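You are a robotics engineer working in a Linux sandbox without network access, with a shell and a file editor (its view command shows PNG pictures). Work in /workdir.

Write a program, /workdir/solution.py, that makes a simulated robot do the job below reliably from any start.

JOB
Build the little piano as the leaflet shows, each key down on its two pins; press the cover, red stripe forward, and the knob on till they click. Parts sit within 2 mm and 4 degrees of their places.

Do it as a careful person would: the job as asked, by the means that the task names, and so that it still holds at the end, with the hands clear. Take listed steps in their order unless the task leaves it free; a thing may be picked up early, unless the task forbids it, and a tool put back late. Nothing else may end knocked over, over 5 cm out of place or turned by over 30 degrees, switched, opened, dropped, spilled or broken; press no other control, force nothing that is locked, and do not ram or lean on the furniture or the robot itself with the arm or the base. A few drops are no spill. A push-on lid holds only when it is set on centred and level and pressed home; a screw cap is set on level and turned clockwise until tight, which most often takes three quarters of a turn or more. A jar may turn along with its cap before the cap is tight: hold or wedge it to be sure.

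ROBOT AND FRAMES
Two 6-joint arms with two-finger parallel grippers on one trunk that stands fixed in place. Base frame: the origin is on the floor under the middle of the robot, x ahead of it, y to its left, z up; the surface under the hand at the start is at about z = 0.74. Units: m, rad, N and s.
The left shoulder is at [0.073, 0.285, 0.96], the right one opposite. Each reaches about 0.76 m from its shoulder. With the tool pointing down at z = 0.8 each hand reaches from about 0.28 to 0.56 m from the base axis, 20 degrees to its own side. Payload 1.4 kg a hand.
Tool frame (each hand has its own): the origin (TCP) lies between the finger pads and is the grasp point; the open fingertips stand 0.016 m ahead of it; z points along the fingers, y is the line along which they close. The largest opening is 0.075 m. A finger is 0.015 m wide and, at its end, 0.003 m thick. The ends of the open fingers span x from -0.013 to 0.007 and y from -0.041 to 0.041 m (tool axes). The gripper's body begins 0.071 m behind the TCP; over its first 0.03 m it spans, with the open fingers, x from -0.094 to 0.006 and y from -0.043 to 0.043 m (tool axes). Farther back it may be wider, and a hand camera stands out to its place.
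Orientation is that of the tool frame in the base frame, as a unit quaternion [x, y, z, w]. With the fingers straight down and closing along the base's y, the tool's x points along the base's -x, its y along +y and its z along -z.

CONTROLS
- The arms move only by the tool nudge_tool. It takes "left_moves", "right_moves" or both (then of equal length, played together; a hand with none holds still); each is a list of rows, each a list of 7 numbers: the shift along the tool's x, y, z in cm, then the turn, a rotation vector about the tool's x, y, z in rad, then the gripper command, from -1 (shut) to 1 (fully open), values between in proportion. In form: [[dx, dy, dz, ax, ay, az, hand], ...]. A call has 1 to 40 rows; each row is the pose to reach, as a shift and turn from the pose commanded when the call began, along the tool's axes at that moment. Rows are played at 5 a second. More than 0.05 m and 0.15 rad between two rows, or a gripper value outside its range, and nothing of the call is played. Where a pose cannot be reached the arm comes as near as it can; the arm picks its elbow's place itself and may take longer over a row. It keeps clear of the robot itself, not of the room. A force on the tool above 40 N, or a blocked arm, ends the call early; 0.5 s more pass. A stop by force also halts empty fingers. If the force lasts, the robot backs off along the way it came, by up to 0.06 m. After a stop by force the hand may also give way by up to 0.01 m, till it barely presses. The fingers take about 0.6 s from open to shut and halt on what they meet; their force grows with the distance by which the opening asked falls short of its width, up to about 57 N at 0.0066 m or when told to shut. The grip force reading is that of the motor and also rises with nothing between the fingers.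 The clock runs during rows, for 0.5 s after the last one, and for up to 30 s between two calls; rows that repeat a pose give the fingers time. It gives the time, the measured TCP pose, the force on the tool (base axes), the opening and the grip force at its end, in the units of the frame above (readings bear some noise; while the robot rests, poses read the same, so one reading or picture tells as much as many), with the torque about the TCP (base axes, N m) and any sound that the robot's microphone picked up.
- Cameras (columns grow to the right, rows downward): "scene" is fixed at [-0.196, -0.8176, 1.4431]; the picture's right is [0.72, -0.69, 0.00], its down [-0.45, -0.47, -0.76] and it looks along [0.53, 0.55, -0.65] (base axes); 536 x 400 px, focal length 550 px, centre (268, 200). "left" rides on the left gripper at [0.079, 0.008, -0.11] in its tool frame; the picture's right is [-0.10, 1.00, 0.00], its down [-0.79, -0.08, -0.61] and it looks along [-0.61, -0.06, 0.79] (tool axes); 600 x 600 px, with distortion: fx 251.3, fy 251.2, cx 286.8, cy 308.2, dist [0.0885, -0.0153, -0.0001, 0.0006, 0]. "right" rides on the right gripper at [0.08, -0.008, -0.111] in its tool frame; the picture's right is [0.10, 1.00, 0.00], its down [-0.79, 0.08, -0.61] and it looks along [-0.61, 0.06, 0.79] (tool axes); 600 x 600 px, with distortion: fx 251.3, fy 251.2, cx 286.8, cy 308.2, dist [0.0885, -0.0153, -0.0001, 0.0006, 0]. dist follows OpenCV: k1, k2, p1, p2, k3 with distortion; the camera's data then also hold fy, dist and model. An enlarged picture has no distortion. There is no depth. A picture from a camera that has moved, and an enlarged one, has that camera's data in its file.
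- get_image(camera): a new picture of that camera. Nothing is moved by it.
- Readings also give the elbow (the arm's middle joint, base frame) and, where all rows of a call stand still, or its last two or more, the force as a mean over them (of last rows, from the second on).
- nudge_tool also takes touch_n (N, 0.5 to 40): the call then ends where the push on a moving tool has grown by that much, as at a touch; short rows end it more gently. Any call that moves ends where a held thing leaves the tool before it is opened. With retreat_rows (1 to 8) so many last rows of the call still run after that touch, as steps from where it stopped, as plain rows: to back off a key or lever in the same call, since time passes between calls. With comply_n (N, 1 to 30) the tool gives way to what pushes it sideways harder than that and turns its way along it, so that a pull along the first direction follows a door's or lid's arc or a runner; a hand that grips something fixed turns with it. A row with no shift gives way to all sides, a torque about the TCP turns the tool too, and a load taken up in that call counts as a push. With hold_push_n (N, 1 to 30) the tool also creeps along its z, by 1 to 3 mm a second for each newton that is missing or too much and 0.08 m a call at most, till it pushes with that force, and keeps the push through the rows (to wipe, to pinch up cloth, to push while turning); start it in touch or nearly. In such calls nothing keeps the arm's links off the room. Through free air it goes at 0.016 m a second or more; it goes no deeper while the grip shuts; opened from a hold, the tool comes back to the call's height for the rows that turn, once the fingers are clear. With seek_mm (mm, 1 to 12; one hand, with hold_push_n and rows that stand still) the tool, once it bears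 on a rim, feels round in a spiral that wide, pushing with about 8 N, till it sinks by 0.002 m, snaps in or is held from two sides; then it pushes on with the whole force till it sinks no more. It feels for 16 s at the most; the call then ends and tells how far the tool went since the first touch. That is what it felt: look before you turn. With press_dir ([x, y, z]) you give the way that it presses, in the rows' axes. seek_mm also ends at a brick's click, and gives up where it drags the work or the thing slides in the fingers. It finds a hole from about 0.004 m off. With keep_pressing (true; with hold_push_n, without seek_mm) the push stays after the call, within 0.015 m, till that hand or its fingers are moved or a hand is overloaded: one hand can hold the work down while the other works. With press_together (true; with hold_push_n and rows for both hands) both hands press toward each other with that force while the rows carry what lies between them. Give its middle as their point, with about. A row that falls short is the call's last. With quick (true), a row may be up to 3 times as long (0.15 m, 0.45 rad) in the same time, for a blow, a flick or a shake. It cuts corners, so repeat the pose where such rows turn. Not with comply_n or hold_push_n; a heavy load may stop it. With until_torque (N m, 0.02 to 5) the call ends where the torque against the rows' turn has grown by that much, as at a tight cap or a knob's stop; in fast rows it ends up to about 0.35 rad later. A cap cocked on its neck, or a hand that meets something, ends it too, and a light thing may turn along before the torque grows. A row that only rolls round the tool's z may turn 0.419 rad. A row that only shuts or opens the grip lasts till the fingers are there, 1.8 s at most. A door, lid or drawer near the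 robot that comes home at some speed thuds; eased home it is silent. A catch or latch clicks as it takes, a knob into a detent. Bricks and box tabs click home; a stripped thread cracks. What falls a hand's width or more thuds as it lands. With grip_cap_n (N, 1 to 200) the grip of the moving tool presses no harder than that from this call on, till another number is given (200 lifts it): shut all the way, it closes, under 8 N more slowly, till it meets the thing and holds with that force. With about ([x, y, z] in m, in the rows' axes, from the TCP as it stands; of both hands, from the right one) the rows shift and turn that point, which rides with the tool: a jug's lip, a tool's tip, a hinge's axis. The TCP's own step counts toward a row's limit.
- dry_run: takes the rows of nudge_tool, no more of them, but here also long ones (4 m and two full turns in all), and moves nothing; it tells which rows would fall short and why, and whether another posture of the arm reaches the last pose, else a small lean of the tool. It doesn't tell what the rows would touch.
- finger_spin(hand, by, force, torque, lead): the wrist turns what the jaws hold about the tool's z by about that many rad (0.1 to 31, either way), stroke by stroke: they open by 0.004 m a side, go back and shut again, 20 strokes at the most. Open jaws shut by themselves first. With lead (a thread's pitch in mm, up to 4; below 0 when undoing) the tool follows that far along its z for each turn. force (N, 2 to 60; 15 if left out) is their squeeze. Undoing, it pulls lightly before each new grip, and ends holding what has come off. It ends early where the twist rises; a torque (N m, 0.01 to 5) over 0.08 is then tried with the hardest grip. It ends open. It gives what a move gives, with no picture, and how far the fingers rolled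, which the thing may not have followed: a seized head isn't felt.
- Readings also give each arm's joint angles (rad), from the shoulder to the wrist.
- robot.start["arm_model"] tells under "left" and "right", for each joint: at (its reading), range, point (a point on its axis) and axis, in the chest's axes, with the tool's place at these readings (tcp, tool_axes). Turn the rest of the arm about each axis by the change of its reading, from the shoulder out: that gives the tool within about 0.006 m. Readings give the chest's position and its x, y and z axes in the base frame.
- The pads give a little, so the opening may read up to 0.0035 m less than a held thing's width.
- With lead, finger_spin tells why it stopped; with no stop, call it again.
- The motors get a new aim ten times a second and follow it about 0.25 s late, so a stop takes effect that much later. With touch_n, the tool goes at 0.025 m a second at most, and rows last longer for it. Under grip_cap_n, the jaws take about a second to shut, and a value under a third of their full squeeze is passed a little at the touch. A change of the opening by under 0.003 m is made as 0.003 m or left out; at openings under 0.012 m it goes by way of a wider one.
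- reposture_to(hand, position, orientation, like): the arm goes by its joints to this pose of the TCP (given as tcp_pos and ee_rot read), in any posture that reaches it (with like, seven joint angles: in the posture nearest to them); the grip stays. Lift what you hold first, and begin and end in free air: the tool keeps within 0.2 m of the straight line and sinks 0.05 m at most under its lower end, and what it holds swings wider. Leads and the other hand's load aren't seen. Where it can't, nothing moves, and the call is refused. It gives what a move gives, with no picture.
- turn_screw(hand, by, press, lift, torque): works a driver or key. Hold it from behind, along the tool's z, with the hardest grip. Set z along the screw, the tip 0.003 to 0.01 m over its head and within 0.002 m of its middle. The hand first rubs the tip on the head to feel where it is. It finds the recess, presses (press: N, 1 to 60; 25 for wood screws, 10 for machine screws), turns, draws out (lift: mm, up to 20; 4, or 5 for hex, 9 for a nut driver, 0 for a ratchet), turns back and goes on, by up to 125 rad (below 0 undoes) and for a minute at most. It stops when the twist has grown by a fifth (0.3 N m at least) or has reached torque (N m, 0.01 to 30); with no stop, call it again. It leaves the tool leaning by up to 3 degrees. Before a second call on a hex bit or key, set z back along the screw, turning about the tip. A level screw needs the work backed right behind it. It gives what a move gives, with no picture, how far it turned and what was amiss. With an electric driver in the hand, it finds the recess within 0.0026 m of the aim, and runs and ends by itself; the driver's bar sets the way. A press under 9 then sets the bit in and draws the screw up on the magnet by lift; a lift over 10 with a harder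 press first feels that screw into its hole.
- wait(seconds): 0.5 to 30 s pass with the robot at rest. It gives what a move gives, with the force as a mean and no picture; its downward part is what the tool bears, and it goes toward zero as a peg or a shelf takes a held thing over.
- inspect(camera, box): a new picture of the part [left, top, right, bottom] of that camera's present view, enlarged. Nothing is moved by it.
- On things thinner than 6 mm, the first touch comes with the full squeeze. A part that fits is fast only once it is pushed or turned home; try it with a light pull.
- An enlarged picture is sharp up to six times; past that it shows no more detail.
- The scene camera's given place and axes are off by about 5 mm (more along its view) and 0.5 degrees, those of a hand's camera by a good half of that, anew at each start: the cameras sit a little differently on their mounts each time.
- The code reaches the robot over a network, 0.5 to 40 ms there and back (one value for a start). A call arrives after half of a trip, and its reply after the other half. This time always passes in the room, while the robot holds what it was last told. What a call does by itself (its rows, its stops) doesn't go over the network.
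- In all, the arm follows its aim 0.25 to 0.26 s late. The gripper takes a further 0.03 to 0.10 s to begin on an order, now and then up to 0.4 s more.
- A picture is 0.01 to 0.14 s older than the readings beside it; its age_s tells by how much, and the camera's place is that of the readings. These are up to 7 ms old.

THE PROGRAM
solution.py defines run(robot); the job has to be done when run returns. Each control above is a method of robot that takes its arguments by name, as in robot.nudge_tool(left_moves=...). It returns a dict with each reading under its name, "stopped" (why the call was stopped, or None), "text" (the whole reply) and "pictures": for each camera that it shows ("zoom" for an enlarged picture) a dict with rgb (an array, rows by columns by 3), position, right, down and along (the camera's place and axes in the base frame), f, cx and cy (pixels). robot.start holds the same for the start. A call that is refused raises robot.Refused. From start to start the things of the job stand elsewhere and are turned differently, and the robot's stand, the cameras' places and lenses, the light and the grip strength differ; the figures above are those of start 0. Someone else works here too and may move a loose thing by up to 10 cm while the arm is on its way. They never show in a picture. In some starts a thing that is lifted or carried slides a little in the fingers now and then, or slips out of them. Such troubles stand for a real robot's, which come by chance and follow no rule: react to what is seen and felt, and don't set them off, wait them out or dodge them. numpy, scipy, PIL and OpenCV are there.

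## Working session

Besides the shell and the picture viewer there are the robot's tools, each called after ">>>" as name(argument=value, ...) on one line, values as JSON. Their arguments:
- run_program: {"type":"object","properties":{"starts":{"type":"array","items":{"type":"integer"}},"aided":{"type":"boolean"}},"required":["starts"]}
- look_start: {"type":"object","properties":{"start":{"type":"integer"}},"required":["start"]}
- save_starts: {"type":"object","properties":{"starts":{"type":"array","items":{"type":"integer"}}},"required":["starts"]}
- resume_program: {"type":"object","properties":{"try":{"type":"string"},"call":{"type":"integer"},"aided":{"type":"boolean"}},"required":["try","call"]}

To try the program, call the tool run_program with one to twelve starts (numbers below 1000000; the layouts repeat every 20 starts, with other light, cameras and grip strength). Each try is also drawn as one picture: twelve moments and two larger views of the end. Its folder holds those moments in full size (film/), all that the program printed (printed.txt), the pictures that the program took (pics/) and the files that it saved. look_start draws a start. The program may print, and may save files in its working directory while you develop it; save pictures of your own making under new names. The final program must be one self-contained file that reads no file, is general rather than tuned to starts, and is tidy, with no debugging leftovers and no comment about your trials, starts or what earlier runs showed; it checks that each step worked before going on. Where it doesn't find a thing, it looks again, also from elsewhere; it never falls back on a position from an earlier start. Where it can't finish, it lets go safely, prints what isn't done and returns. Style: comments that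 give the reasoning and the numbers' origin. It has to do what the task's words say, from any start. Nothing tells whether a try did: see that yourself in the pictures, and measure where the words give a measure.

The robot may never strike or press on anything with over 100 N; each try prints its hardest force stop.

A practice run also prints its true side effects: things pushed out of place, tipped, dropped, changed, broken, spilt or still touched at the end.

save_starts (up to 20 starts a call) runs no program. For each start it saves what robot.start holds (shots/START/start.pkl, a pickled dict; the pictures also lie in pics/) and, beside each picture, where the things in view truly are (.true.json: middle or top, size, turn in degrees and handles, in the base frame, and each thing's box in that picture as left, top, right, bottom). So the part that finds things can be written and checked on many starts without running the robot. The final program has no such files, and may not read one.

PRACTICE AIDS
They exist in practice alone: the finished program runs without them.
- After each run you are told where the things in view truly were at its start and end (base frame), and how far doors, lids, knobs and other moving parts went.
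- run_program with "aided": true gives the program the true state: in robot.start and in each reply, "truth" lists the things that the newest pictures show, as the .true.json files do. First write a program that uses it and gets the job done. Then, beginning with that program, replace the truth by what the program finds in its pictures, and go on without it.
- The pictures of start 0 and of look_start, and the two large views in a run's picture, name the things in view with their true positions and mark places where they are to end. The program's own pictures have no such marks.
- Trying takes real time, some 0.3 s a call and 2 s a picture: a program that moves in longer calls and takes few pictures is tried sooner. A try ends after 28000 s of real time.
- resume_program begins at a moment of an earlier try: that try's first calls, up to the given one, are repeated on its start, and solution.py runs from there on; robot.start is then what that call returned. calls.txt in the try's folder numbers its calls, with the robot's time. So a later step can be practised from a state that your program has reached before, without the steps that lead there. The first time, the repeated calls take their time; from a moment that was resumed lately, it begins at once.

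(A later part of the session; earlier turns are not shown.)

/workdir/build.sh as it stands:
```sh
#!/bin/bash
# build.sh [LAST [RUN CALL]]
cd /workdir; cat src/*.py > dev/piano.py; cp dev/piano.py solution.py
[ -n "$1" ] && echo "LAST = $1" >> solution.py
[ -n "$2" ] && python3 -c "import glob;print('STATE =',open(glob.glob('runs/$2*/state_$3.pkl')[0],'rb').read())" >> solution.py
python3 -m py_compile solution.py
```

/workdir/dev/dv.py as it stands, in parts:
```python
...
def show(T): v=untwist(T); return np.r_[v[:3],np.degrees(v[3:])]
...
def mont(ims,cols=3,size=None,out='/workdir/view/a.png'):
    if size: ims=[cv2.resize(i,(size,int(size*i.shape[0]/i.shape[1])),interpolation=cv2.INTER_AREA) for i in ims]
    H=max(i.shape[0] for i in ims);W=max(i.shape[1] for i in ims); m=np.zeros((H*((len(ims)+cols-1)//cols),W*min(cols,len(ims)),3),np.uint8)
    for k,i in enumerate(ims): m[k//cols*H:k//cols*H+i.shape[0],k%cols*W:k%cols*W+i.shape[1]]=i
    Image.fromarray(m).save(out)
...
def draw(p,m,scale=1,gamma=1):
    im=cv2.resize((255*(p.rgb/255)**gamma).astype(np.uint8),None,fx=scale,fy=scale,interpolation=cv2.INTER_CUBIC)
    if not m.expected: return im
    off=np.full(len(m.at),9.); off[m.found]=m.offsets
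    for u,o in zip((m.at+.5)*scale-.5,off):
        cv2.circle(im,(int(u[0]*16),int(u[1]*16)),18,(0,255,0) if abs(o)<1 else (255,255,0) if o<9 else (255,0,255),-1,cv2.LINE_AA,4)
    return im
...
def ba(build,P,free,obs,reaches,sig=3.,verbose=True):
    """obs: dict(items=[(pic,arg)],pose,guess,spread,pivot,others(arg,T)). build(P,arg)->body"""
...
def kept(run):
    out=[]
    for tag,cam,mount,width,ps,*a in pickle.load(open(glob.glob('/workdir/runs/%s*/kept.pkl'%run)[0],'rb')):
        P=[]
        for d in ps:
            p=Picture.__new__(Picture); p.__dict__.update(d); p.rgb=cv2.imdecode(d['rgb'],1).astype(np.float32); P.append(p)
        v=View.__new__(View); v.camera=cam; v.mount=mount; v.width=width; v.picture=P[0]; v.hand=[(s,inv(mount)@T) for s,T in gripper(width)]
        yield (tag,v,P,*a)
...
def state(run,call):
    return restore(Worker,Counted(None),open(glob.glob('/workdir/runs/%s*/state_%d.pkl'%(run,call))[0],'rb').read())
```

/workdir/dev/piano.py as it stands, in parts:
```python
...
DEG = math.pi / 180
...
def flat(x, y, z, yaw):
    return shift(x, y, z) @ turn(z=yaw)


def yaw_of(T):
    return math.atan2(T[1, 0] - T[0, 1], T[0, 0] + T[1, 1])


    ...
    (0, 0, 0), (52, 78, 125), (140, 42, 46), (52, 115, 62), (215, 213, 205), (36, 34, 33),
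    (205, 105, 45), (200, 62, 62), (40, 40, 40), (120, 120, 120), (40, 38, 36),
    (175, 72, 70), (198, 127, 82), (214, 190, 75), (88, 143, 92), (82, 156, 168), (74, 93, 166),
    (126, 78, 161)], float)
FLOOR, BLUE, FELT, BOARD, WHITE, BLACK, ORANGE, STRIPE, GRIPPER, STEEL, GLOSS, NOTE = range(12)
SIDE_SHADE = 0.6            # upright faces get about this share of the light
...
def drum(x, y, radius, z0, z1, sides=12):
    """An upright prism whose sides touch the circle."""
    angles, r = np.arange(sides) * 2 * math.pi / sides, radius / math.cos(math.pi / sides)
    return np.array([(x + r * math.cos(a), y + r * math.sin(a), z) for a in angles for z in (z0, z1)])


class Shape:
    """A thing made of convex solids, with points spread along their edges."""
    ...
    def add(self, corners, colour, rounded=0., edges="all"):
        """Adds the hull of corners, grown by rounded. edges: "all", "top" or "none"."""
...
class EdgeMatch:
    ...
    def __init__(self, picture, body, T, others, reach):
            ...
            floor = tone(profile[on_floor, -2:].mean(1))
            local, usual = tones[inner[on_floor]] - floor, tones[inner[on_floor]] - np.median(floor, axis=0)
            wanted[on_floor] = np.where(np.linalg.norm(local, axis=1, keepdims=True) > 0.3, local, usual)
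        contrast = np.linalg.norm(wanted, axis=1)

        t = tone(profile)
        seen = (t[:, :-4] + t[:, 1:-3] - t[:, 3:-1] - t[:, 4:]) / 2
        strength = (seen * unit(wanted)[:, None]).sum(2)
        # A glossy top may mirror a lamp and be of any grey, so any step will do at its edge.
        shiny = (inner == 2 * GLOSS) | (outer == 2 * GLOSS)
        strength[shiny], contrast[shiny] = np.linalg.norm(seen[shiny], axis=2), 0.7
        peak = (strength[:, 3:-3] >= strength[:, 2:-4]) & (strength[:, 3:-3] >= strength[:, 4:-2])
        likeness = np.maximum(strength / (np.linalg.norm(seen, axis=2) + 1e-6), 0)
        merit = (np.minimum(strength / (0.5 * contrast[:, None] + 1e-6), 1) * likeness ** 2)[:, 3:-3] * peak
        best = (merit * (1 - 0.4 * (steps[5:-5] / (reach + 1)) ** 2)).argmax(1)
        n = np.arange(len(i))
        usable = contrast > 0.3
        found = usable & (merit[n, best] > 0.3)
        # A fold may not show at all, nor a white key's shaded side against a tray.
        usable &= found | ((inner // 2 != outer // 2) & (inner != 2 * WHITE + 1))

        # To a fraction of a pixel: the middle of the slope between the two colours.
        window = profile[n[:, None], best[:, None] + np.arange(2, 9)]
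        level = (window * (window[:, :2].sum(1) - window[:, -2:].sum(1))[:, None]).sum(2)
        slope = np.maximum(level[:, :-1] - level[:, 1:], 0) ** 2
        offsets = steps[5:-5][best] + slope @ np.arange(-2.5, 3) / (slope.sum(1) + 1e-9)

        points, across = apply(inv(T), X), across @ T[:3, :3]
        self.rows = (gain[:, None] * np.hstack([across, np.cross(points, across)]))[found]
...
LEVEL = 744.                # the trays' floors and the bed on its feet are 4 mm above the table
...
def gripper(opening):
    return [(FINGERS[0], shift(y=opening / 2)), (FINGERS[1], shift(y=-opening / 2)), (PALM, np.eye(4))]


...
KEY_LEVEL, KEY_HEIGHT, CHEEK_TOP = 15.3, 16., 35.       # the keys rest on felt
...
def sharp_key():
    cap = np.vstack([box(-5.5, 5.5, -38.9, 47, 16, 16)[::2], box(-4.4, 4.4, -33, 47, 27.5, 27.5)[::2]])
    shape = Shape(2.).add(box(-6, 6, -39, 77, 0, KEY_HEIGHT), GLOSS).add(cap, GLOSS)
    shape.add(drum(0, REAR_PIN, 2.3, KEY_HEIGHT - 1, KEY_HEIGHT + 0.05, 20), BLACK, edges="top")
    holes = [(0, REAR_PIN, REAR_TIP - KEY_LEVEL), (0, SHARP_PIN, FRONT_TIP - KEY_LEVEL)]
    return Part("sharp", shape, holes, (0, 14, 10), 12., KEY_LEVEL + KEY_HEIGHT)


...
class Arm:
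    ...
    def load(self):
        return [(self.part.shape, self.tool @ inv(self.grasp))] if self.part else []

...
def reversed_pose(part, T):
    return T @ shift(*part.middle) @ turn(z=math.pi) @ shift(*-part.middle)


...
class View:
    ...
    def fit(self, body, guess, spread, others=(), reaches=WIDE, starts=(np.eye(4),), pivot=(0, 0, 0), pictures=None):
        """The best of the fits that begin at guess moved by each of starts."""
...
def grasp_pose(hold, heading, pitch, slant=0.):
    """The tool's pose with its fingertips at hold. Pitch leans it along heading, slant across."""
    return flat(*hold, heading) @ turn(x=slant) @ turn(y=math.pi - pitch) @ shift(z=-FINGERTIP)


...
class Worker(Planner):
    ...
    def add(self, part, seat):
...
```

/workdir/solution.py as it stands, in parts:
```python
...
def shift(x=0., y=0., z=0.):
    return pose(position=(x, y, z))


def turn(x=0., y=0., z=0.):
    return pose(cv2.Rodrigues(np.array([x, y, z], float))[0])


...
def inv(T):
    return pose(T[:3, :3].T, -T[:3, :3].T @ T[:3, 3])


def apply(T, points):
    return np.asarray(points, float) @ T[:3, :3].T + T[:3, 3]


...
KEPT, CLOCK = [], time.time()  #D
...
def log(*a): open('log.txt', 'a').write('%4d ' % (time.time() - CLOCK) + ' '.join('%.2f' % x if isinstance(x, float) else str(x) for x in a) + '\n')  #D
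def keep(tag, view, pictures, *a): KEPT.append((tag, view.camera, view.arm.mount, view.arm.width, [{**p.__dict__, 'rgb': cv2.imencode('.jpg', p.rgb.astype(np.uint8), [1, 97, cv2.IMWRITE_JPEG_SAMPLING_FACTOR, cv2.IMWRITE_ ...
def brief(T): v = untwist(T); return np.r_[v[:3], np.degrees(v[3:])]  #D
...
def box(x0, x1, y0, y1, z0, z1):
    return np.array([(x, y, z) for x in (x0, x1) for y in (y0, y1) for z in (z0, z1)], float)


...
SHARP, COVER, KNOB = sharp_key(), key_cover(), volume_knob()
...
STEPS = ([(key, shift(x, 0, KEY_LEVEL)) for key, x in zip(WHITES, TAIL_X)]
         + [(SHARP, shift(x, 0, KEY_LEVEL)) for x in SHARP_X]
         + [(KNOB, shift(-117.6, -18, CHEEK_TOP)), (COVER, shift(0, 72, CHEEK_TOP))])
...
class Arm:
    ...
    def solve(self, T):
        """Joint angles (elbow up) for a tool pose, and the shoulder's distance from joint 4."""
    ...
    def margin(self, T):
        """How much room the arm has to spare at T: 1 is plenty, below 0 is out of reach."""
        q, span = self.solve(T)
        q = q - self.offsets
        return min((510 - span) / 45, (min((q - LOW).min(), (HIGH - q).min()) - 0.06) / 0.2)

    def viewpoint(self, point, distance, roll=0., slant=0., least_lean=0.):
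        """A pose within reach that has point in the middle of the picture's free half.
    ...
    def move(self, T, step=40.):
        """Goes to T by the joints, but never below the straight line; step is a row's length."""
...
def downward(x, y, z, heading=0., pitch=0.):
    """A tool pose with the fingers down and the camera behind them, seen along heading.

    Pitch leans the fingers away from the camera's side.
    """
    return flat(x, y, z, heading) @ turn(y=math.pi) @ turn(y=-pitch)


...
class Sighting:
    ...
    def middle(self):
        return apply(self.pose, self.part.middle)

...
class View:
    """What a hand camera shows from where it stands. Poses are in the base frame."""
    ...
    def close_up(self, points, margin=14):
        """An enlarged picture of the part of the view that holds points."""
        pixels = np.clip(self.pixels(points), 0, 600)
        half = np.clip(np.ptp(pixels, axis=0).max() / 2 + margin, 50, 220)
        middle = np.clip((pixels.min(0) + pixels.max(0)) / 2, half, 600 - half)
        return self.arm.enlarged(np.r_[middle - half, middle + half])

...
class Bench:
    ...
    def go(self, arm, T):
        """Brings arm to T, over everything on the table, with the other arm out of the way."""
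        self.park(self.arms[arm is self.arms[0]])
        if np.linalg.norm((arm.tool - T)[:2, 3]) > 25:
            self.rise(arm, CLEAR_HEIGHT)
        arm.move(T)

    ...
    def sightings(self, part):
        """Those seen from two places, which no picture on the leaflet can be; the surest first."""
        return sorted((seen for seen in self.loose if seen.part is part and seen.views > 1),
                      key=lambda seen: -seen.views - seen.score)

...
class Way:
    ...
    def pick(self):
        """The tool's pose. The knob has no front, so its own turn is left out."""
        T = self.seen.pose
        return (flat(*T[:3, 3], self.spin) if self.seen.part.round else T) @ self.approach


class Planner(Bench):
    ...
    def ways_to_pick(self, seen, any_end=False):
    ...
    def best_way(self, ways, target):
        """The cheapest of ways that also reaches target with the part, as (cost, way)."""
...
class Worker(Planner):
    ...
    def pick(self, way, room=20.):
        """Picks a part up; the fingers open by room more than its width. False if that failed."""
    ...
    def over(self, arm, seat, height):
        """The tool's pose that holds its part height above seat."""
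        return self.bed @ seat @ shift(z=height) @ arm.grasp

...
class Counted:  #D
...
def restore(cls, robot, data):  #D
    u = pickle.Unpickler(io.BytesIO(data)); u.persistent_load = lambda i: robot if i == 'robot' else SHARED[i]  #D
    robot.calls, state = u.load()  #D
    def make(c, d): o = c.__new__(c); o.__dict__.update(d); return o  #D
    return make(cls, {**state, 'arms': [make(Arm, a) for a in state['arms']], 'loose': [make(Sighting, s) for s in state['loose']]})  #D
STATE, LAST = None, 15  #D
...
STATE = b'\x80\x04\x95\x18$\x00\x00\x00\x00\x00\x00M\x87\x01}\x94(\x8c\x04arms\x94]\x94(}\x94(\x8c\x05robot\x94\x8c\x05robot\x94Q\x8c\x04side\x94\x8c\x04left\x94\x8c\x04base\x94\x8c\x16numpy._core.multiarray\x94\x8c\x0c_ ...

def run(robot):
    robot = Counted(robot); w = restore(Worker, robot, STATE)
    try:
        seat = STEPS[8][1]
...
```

View /workdir/view/a.png

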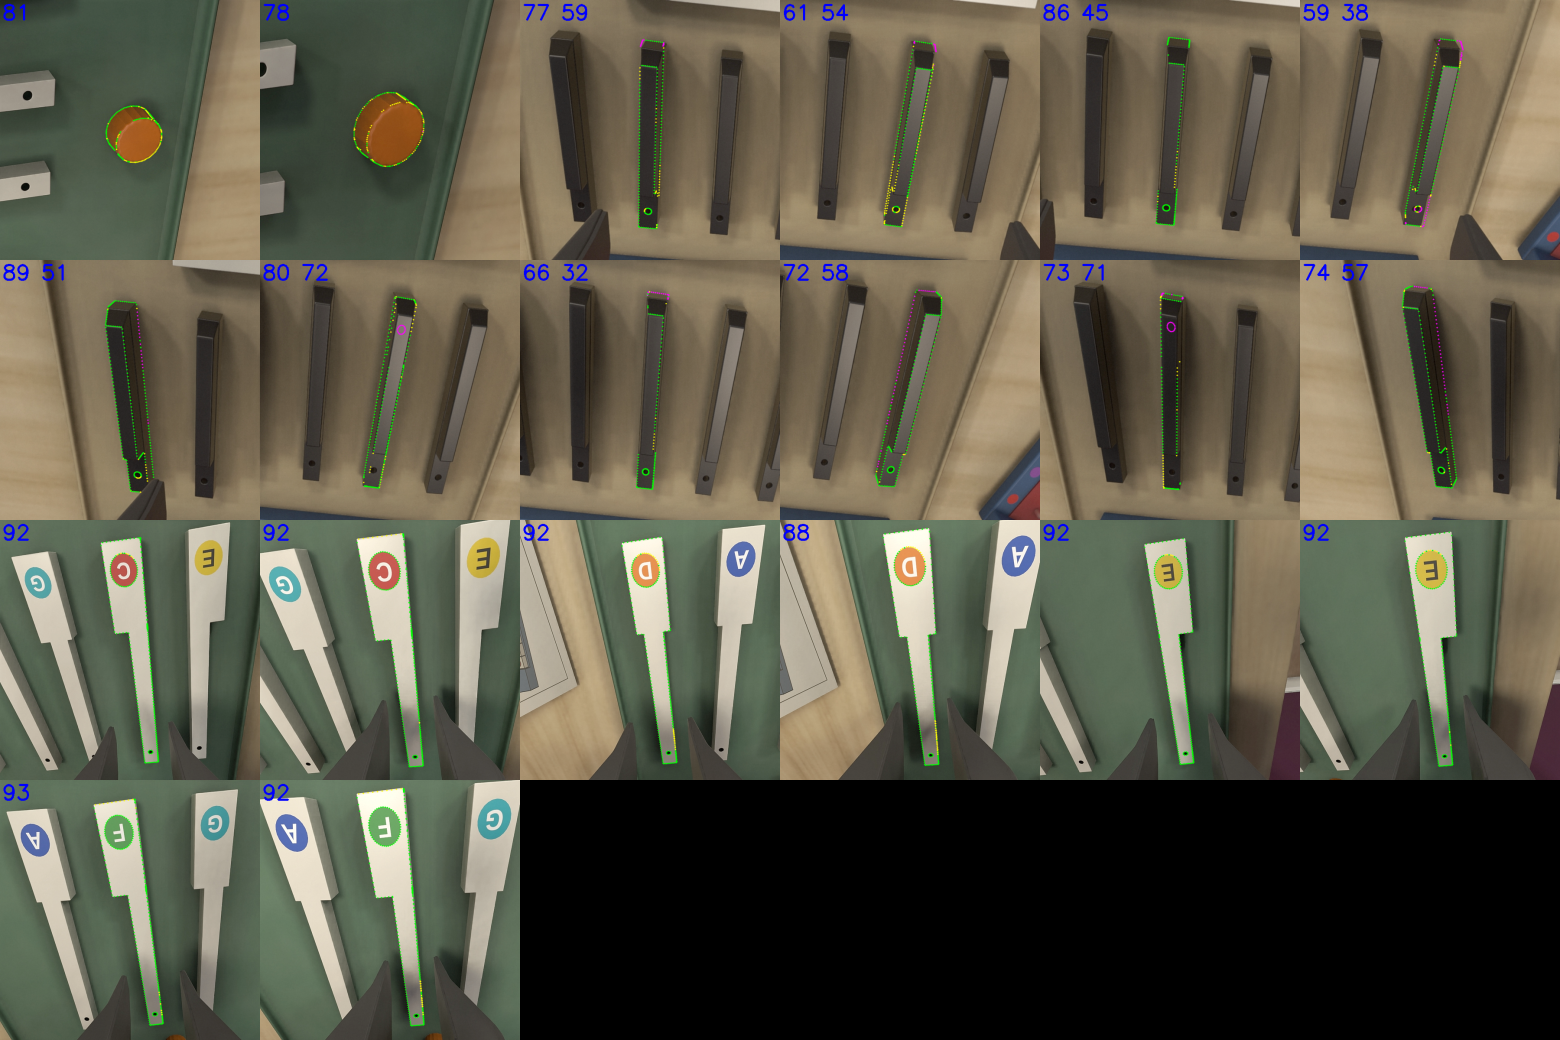

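```bash
cd /workdir; cat > dev/x1.py <<'E'

def run(robot):
    robot = Counted(robot); w = restore(Worker, robot, STATE)
    try:
        seat = STEPS[8][1]
        seen = sorted(w.sightings(SHARP), key=lambda s: -s.middle[1])[2]
        c, way = w.best_way(w.ways_to_pick(seen), w.bed @ seat); arm = way.arm
        w.pick(way)
        def shots(v, G, tag):
            ps = [v.picture, v.close_up(apply(G, SHARP.shape.corners)), v.close_up(apply(G, box(-6, 6, -39, -20, 0, 27))), v.close_up(apply(G, box(-6, 6, 40, 77, 0, 27)))]
            keep(tag, v, ps, 'sharp', G, G, 1)
        for P in (shift(z=35) @ way.pick, shift(-30, 0, 0) @ w.over(arm, seat, 45)):
            w.go(arm, P); shots(View(arm), arm.tool @ inv(arm.grasp), 'held')
        w.go(arm, downward(380, -130, 900, 0.5))
        G = arm.tool @ inv(arm.grasp); L = w.arms[0]
        for lean, roll, slant in ((0.9, 1.3, 0), (0.9, -1.3, 0)):
            T = L.viewpoint(apply(G, SHARP.middle), 230, roll, slant, lean)
            log(T is not None and brief(T))
            if T is not None:
                L.move(T); shots(View(L), G, 'side')
    finally:
        pickle.dump(KEPT, open('kept.pkl', 'wb'))
E
./build.sh 13 021 391; cat dev/x1.py >> solution.py; cd dev; python3 -c "
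from dv import *
w=state('021',391); L=w.arms[0]; G=downward(380,-130,900,.5)
for lean, roll, slant in ((0.9, 1.3, 0), (0.9, -1.3, 0)):
    T=L.viewpoint(G[:3,3]-(0,0,10),230,roll,slant,lean); print(T[:3,3],(T@L.mount)[:3,3],L.solve(T)[0])
"
```

```text
[304.6  -76.95 959.08] [ 313.23   49.75 1017.01] [-1.15  0.1   2.14  0.01  0.17  1.17]
[353.12 -52.81 971.19] [ 226.99  -14.44 1017.01] [-0.73  0.11  2.07  0.07 -0.15 -1.18]
```

```bash
cd /workdir; python3 - <<'E'
s=open('dev/x1.py').read()
s=s.replace("downward(380, -130, 900, 0.5)","shift(380, -60, 880) @ turn(x=0.9) @ downward(0, 0, 0)").replace("((0.9, 1.3, 0), (0.9, -1.3, 0))","((0.6, 1.2, 0),)").replace("230, roll","300, roll")
open('dev/x1.py','w').write(s)
E
./build.sh 13 021 391; cat dev/x1.py >> solution.py; cd dev; python3 -c "
from dv import *
w=state('021',391); L=w.arms[0]; G=shift(380, -60, 880) @ turn(x=0.9) @ downward(0, 0, 0); print(G,w.arms[1].margin(G))
T=L.viewpoint(G[:3,3],300,1.2,0,.6); print(T[:3,3],(T@L.mount)[:3,3],L.solve(T)[0])
"
```

```text
[[ -1.     0.     0.   380.  ]
 [  0.     0.62   0.78 -60.  ]
 [ -0.     0.78  -0.62 880.  ]
 [  0.     0.     0.     1.  ]] 2.9844819059294667
[ 301.08    9.4  1026.08] [ 307.05  124.14 1105.32] [-1.02 -0.04  1.82  0.78  0.1   1.05]
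```

>>> resume_program(try="021_start8", call=391)

```text
start 8: the program ran to its end; ended at 569 s after 30 calls; force stops 0; side effects: kbd key is still touched; picture: runs/023_start8/film.png
truly, at the start (base frame, m): key bed middle [0.405, 0.003, 0.765], turned -17.0 degrees; c note key middle [0.32, 0.288, 0.752], turned -1.0 degrees; sharp key middle [0.417, -0.207, 0.758], turned -87.0 degrees; d note key middle [0.528, 0.288, 0.752], turned 1.0 degrees; sharp key middle [0.418, -0.253, 0.758], turned -90.0 degrees; e note key middle [0.268, 0.288, 0.752], turned 1.0 degrees; f note key middle [0.424, 0.288, 0.752], turned 2.0 degrees; sharp key middle [0.418, -0.299, 0.758], turned -89.0 degrees; g note key middle [0.372, 0.288, 0.752], turned 0.0 degrees; sharp key middle [0.419, -0.345, 0.758], turned -91.0 degrees; a note key middle [0.476, 0.288, 0.752], turned -1.0 degrees; sharp key middle [0.419, -0.391, 0.758], turned -88.0 degrees; b note key middle [0.27, -0.281, 0.752], turned 180.0 degrees; top c note key middle [0.322, -0.28, 0.752], turned -178.0 degrees; key cover middle [0.531, -0.298, 0.754], turned -89.0 degrees; volume knob middle [0.398, 0.413, 0.753], turned -90.0 degrees
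truly, at the end (base frame, m): key bed middle [0.356, 0.0, 0.765], turned -89.0 degrees; c note key middle [0.348, 0.066, 0.767], turned -89.0 degrees; sharp key middle [0.417, -0.207, 0.758], turned -87.0 degrees; d note key middle [0.349, 0.042, 0.767], turned -89.0 degrees; sharp key middle [0.418, -0.253, 0.758], turned -90.0 degrees; e note key middle [0.349, 0.019, 0.767], turned -89.0 degrees; f note key middle [0.35, -0.005, 0.767], turned -89.0 degrees; sharp key middle [0.375, -0.057, 0.865], turned -92.0 degrees; g note key middle [0.35, -0.028, 0.767], turned -89.0 degrees; sharp key middle [0.419, -0.345, 0.758], turned -91.0 degrees; a note key middle [0.351, -0.051, 0.767], turned -89.0 degrees; sharp key middle [0.419, -0.391, 0.758], turned -88.0 degrees; b note key middle [0.351, -0.075, 0.767], turned -89.0 degrees; top c note key middle [0.352, -0.099, 0.767], turned -89.0 degrees; key cover middle [0.531, -0.298, 0.754], turned -89.0 degrees; volume knob middle [0.398, 0.413, 0.753], turned -90.0 degrees
```

```bash
cd /workdir/dev; cat > t22.py <<'E'
from dv import *
ims=[]
for tag,v,P,*a in kept(sys.argv[1]):
    if tag in('held','side'):
        for p in P[1:]: ims.append((255*(p.rgb/255)**.55).astype(np.uint8))
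mont(ims,3,520)
E
python3 t22.py 023; cat ../runs/023*/log.txt
```

```text
   0 pick sharp right back0 pitch10 slant0 cost0.3
   2    again 0.91 0.43 [-3.   3.1 -2.9  0.9  0.2  0.2]
   3    land [-0.3  0.7  0.5] [ 1.9 -5.   1.7 -0.6  0.7  2.8]
   4    again 0.91 0.23 [ 0.7  0.  -0.5  0.1  0.2 -0.2]
   5    at pick [-0.9  0.3  0.3]
   6    width 11.50 [   0.    10.3   26.  -122.   122.    10.7]
  18 [ 305.8   14.6 1006.5  123.9   77.3    8.4]
```

View /workdir/view/a.png

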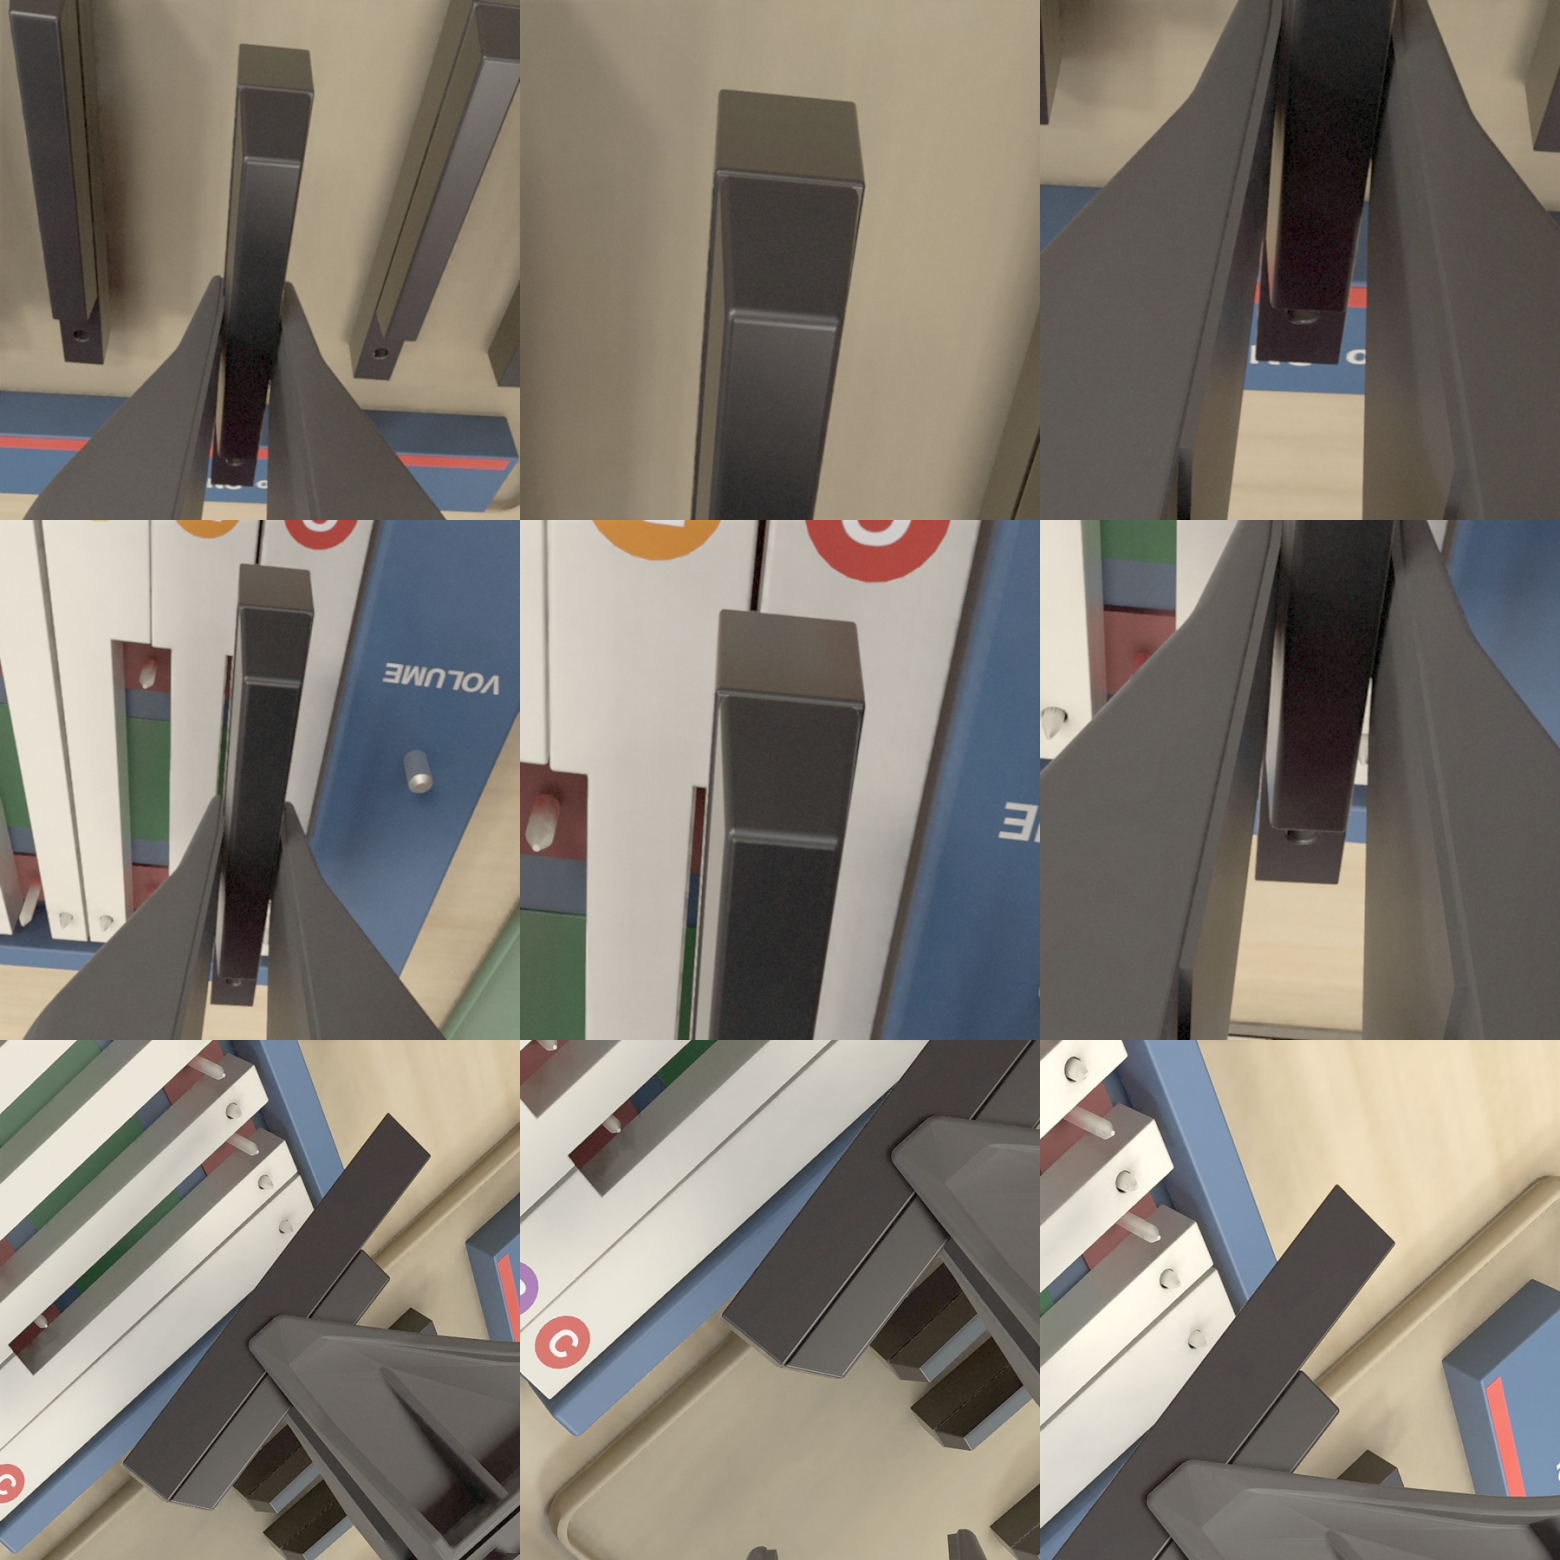

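```bash
cd /workdir/dev; cat > t23.py <<'E'
from dv import *
K=[k for k in kept('023') if k[0] in('held','side')]
def build(P,arg):
    cap = np.vstack([box(-P['cw'], P['cw'], P['front']+.1, P['crear'], P['h'], P['h'])[::2], box(-P['tw'], P['tw'], P['tfront'], P['crear'], P['top'], P['top'])[::2]])
    s = Shape(1.).add(box(-P['w'], P['w'], P['front'], P['rear'], 0, P['h']), GLOSS).add(cap, GLOSS)
    s.add(drum(0, 64, 2.3, P['h'] - 1, P['h'] + 0.05, 20), BLACK, edges="top")
    return [(s,np.eye(4))]
P=dict(cw=5.5,front=-39,crear=47,h=16,tw=4.4,tfront=-33,top=27.5,w=6,rear=77)
obs=[]
tag,v,ps,_,G,_,_=K[0]; g=inv(v.camera)@G
obs.append(dict(items=[(p,0) for k in K[:2] for p in k[2][1:]],pose=g,guess=g,spread=[1,2,1.5,.01,.01,.01],pivot=(0,14,10),others=lambda a,T,v=v:v.hand))
tag,v2,ps,_,G,_,_=K[2]; w=state('021',391); g=inv(v2.camera)@G
f=v2.fit(SHARP.body,G,[8,8,8,.05,.05,.05],(),(10,8,6,4,3,2),[shift(x,y,z) for x in (0,) for y in (-6,0,6) for z in (-6,0,6)],SHARP.middle,ps[1:]); print(f.score,show(inv(G)@f.pose))
gr=grasp_pose((0,13,10),90*DEG,10*DEG)
obs.append(dict(items=[(p,0) for p in ps[1:]],pose=f.seen,guess=f.seen,spread=[4,4,4,.03,.03,.03],pivot=(0,14,10),others=lambda a,T:[(s,T@gr@Q) for s,Q in gripper(12)]))
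P=ba(build,P,[],obs,(16,12,8,5,3))
print(show(inv(obs[0]['guess'])@obs[0]['pose']))
P=ba(build,P,['cw','front','crear','h','tw','tfront','top','w','rear'],obs,(8,5,4,3,3,3),sig=1)
print(show(inv(obs[0]['guess'])@obs[0]['pose']))
mont([draw(p,m,gamma=.6) for o in obs for (p,_),m in zip(o['items'],o['ms'])][1:],4,440)
E
python3 t23.py
```

```text
0.7008847839763118 [ 0.34 -0.14  4.62 -0.17 -0.09  1.99]
16 n 1925 med 0.469 score 0.62
12 n 2041 med 0.517 score 0.62
8 n 2029 med 0.437 score 0.65
5 n 1961 med 0.343 score 0.68
3 n 1874 med 0.303 score 0.69
[-0.29  0.52  0.49  0.18  0.6   0.13]
8 n 2027 med 0.236 score 0.82
5 n 2252 med 0.257 score 0.83
4 n 2416 med 0.271 score 0.83
3 n 2407 med 0.266 score 0.83
3 n 2408 med 0.261 score 0.83
3 n 2400 med 0.263 score 0.83
cw=6.15(0.04), front=-39.01(0.52), crear=46.45(0.17), h=16.04(0.09), tw=4.67(0.03), tfront=-33.84(0.51), top=27.58(0.15), w=6.13(0.03), rear=76.49(0.14)
[ 0.31 -0.28  2.08 -0.61 -1.16  0.09]
```

View /workdir/view/a.png

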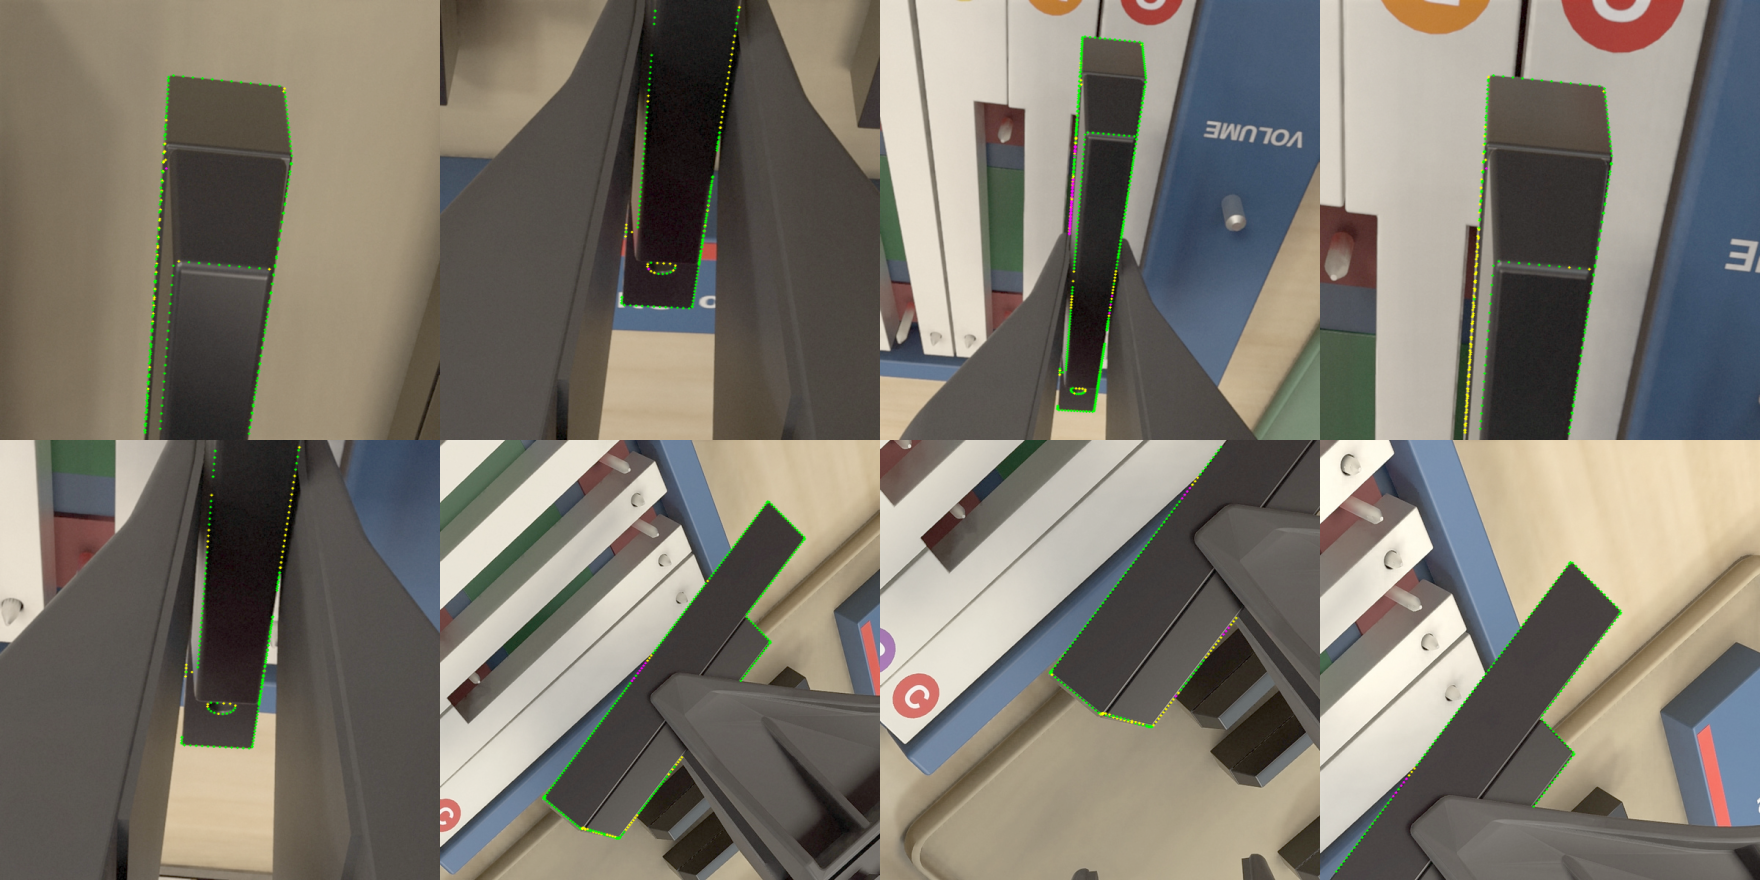

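```bash
cd /workdir/dev; python3 - <<'E'
import json,glob,collections
Z=collections.defaultdict(collections.Counter)
for f in sorted(glob.glob('/workdir/shots/*/pics/000_scene.true.json')):
    for t in json.load(open(f))['things']:
        n='white' if 'note' in t['name'] else t['name']
        Z[n][tuple(t['foot_top_z'])]+=1
        if n=='white' and t['foot_top_z'][1]>0.761: print(f.split('/')[3],t['name'],t['foot_top_z'],end='; ')
print()
for k,v in Z.items(): print(k,dict(v))
E
cd ..; python3 - <<'E'
def sub(f,a,b,n=1):
    s=open(f).read(); assert a in s,(f,a); open(f,'w').write(s.replace(a,b,n))
f='src/c_fit.py'
sub(f,'(40, 40, 40), (120, 120, 120), (40, 38, 36),','(40, 40, 40), (40, 38, 36), (40, 38, 36),')
sub(f,'GRIPPER, STEEL, GLOSS, NOTE','GRIPPER, CAP, GLOSS, NOTE')
sub(f,'''        # A glossy top may mirror a lamp and be of any grey, so any step will do at its edge.
        shiny = (inner == 2 * GLOSS) | (outer == 2 * GLOSS)
''','''        # A sharp's faces mirror lamps and floor and may be of any grey, so any step will do at its top.
        glossy = np.isin([inner // 2, outer // 2], (GLOSS, CAP))
        shiny = glossy.all(0) | np.isin([inner, outer], (2 * GLOSS, 2 * CAP)).any(0)
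''')
sub(f,'''        # A fold may not show at all, nor a white key's shaded side against a tray.
        usable &= found | ((inner // 2 != outer // 2) & (inner != 2 * WHITE + 1))
''','''        # A fold may not show at all, nor a key's shaded or mirroring side against a tray.
        faint = (inner // 2 == outer // 2) | glossy.all(0) | np.isin(inner, (2 * WHITE + 1, 2 * GLOSS + 1))
        usable &= found | ~faint
''')
f='src/d_things.py'
sub(f,'''box(-5.5, 5.5, -38.9, 47, 16, 16)[::2], box(-4.4, 4.4, -33, 47, 27.5, 27.5)[::2]])
    shape = Shape(2.).add(box(-6, 6, -39, 77, 0, KEY_HEIGHT), GLOSS).add(cap, GLOSS)''','''box(-6, 6, -38.9, 46.8, 16, 16)[::2], box(-4.65, 4.65, -33.6, 46.8, 27.6, 27.6)[::2]])
    shape = Shape(2.).add(box(-6.1, 6.1, -39, 76.8, 0, KEY_HEIGHT), GLOSS).add(cap, CAP)''')
E
cp dev/piano.py dev/piano_old.py; ./build.sh; cd dev; cat > t24.py <<'E'
from dv import *
# sharps lying in the tray: score the right way round and the wrong way round
def flatten(T,part): m=apply(T,part.middle); return flat(m[0],m[1],LEVEL,yaw_of(T))@shift(-part.middle[0],-part.middle[1])
res=[];ims=[]
for run,yaw in (('019',90),('020',-90),('021',-90)):
    for tag,v,P,*a in kept(run):
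        if tag!='examine' or a[0]!='sharp' or a[3][0]<0.5: continue
        T=a[1]
        if np.cos(yaw_of(T)-yaw*DEG)<0: T=reversed_pose(SHARP,T)
        row=[]
        for G in (T,reversed_pose(SHARP,T)):
            f=v.fit(SHARP.body,flatten(G,SHARP),[8,20,float(sys.argv[1]),float(sys.argv[2]),float(sys.argv[2]),.08],(),(6,4,3,2),[shift(y=s) for s in (0,-7,7,-14,14)],SHARP.middle,P); row.append(f)
        print(run,np.array(a[3]),'->',np.array([f.score for f in row]),row[0].shares,show(inv(flatten(row[0].pose,SHARP))@row[0].pose)[2:5],apply(row[0].pose,SHARP.middle)[:2].round(1))
        res.append([f.score for f in row]); ims.append(draw(P[0],row[0].matches[0],gamma=.7))
res=np.array(res); print(np.sort(res[:,0]),np.sort(res[:,0]-res[:,1])); mont(ims[-18:],6,290)
E
python3 t24.py 1 0.008
```

```text
key bed {(0.74, 0.79): 20}
white {(0.744, 0.76): 158, (0.745, 0.761): 2}
sharp key {(0.744, 0.771): 100}
key cover {(0.744, 0.764): 20}
volume knob {(0.744, 0.762): 19}
green key tray {(0.74, 0.752): 1}
019 [0.87 0.66] -> [0.55 0.79] [0.78 0.55] [ 0.66 -0.29 -0.16] [ 457.9 -296.1]
019 [0.66 0.58] -> [0.47 0.55] [0.74 0.47] [-0.65  0.21 -0.24] [ 461. -234.]
019 [0.69 0.56] -> [0.49 0.87] [0.67 0.49] [ 0.74 -0.4   0.44] [ 460.4 -341.9]
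019 [0.86 0.47] -> [0.37 0.74] [0.55 0.37] [-0.06  0.04  0.53] [ 454.7 -160.7]
019 [0.69 0.45] -> [0.45 0.72] [0.56 0.45] [-0.3   0.15  0.94] [ 459.5 -206.5]
019 [0.91 0.75] -> [0.53 0.79] [0.63 0.53] [ 0.32 -0.2   1.01] [ 459.3 -161.5]
019 [0.81 0.73] -> [0.41 0.75] [0.74 0.41] [-0.47  0.08 -0.29] [ 463.5 -297.6]
019 [0.64 0.61] -> [0.64 0.79] [0.64 0.66] [-1.33  0.12  0.28] [ 463.2 -294.7]
019 [0.71 0.7 ] -> [0.65 0.76] [0.84 0.65] [-0.65 -0.03  0.21] [ 465.  -341.1]
019 [0.86 0.65] -> [0.64 0.24] [0.64 0.64] [-3.54  0.36  0.54] [ 457.8 -157.5]
019 [0.87 0.66] -> [0.65 0.77] [0.69 0.65] [-2.81  0.19  0.79] [ 459.6 -203.3]
019 [0.85 0.69] -> [0.84 0.69] [0.92 0.84] [-2.77  0.19  1.01] [ 462.8 -232. ]
019 [0.86 0.66] -> [0.2  0.21] [0.6 0.2] [0.98 0.03 0.32] [ 459.4 -169.4]
019 [0.9  0.68] -> [0.61 0.82] [0.73 0.61] [-3.55  0.32  1.19] [ 462.6 -296.7]
019 [0.91 0.7 ] -> [0.54 0.49] [0.92 0.54] [ 0.74 -0.08  0.54] [ 461.8 -233.1]
019 [0.73 0.61] -> [0.45 0.51] [0.45 0.46] [-1.31  0.27 -0.19] [ 456.8 -204.1]
019 [0.87 0.66] -> [0.52 0.76] [0.52 0.66] [-2.95  0.24  0.65] [ 464.9 -342.9]
020 [0.78 0.59] -> [0.79 0.52] [0.95 0.79] [-1.73 -1.06 -0.52] [ 428.  -347.4]
020 [0.61 0.54] -> [0.62 0.47] [0.75 0.62] [-2.17 -1.47 -0.57] [ 425.5 -256.1]
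020 [0.87 0.45] -> [0.47 0.49] [0.54 0.47] [-0.29 -0.1  -0.4 ] [ 435.4 -301.4]
020 [0.6  0.38] -> [0.29 0.25] [0.29 0.49] [-0.03 -0.36  0.2 ] [ 423.7 -210. ]
020 [0.9  0.52] -> [0.85 0.35] [0.89 0.85] [-1.84 -0.9  -0.64] [ 429.3 -393.4]
020 [0.8  0.72] -> [0.39 0.48] [0.39 0.74] [-2.38 -0.65  0.9 ] [ 426.5 -255.3]
020 [0.67 0.33] -> [0.54 0.44] [0.54 0.84] [-2.28 -0.86 -0.28] [ 427.3 -301.9]
020 [0.72 0.58] -> [0.64 0.6 ] [0.64 0.73] [-2.73 -0.77 -0.43] [ 425.7 -209.7]
020 [0.74 0.71] -> [0.81 0.4 ] [0.93 0.81] [-1.34 -1.09 -0.45] [ 427.6 -347.6]
020 [0.75 0.57] -> [0.84 0.53] [0.94 0.84] [-1.74 -0.81 -0.42] [ 428.4 -393.7]
021 [0.87 0.65] -> [0.88 0.54] [0.95 0.88] [-2.21 -0.93 -0.63] [ 430.  -391.8]
021 [0.88 0.69] -> [0.74 0.46] [0.9  0.74] [ 0.32  0.39 -0.85] [ 423.3 -393.1]
021 [0.69 0.43] -> [0.79 0.55] [0.79 0.86] [-1.7  -1.01 -0.99] [ 429.3 -345. ]
021 [0.74 0.52] -> [0.48 0.48] [0.48 0.79] [-0.69 -0.18  0.45] [ 426.1 -345.2]
021 [0.81 0.34] -> [0.77 0.57] [0.93 0.77] [-2.04 -0.73 -0.55] [ 427.2 -205. ]
021 [0.54 0.43] -> [0.56 0.41] [0.56 0.58] [0.6  0.18 0.16] [ 427.  -204.6]
021 [0.67 0.41] -> [0.83 0.53] [0.97 0.83] [-2.38 -0.88  0.3 ] [ 428.4 -298.3]
021 [0.74 0.45] -> [0.5  0.36] [0.5  0.71] [-2.7  -0.82  0.31] [ 428.6 -298.2]
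[0.2  0.29 0.37 0.39 0.41 0.45 0.45 0.47 0.47 0.48 0.49 0.5  0.52 0.53 0.54 0.54 0.55 0.56 0.61 0.62 0.64 0.64 0.64 0.65 0.65 0.74 0.77 0.79 0.79 0.81 0.83 0.84 0.84 0.85 0.88] [-0.38 -0.37 -0.34 -0.27 -0.26 -0.24 -0.24 -0.21 -0.15 -0.12 -0.1  -0.09 -0.09 -0.07 -0.02 -0.01 -0.01  0.04  0.04  0.05  0.1   0.13  0.14  0.15  0.15  0.2   0.23  0.28  0.28  0.3   0.31  0.34  0.4
  0.41  0.51]
```

```bash
cd /workdir/dev; python3 - <<'E'
import json
for t in json.load(open('/workdir/shots/3/pics/000_scene.true.json'))['things']:
    if 'sharp' in t['name'] or t['name'].startswith('c '): print({k:v for k,v in t.items() if k!='box'})
E
grep -A6 "pick B\|pick top" ../runs/021*/log.txt | grep "again\|pick"; grep "held\|holes" ../runs/021*/log.txt | sed -n 1,4p
```

```text
{'name': 'c note key', 'centre': [0.367, 0.34, 0.752], 'size': [0.022, 0.165, 0.016], 'yaw': -4.0, 'tilt': 0, 'foot_top_z': [0.744, 0.76]}
{'name': 'sharp key', 'centre': [0.46, -0.15, 0.758], 'size': [0.012, 0.116, 0.028], 'yaw': -85.0, 'tilt': 0, 'foot_top_z': [0.744, 0.771]}
{'name': 'sharp key', 'centre': [0.462, -0.196, 0.758], 'size': [0.012, 0.116, 0.028], 'yaw': -88.0, 'tilt': 0, 'foot_top_z': [0.744, 0.771]}
{'name': 'sharp key', 'centre': [0.465, -0.224, 0.758], 'size': [0.012, 0.116, 0.028], 'yaw': 95.0, 'tilt': 0, 'foot_top_z': [0.744, 0.771]}
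{'name': 'sharp key', 'centre': [0.467, -0.287, 0.758], 'size': [0.012, 0.116, 0.028], 'yaw': -89.0, 'tilt': 0, 'foot_top_z': [0.744, 0.771]}
{'name': 'sharp key', 'centre': [0.469, -0.333, 0.758], 'size': [0.012, 0.116, 0.028], 'yaw': -86.0, 'tilt': 0, 'foot_top_z': [0.744, 0.771]}
 132 pick B right back0 pitch0 slant0 cost0.0
 136    again 0.93 1.00 [-0.2 -0.3 -1.9 -0.2 -0.1  0.2]
 137    again 0.91 1.00 [-0.6  0.  -0.   0.1 -0.2 -0.3]
 138    at pick [-2.4  1.3 -1.3]
 139    at pick [-2.5  0.7 -1.3]
 139    at pick [-1.5 -0.3 -0.7]
 160 pick top C right back0 pitch0 slant0 cost0.0
 163    again 0.92 1.00 [-0.8  0.5 -1.9  0.2 -0.2 -0.2]
 165    again 0.91 1.00 [ 0.2 -0.7  0.1  0.1 -0.1  0.2]
 165    at pick [0.4 0.7 0.5]
  94    held [78.2 91.3] [ 0.1 -0.   0.5  0.2  0.2  0.2]
  94   holes [ 0.7  0.9 61.9  3.3  1.  60.4]
  96    held [87.4 89.7] [-0.   0.1  0.2  0.3 -0.  -0. ]
  96   holes [-0.1  0.6 32.5 -0.5  0.6 30.9]
```

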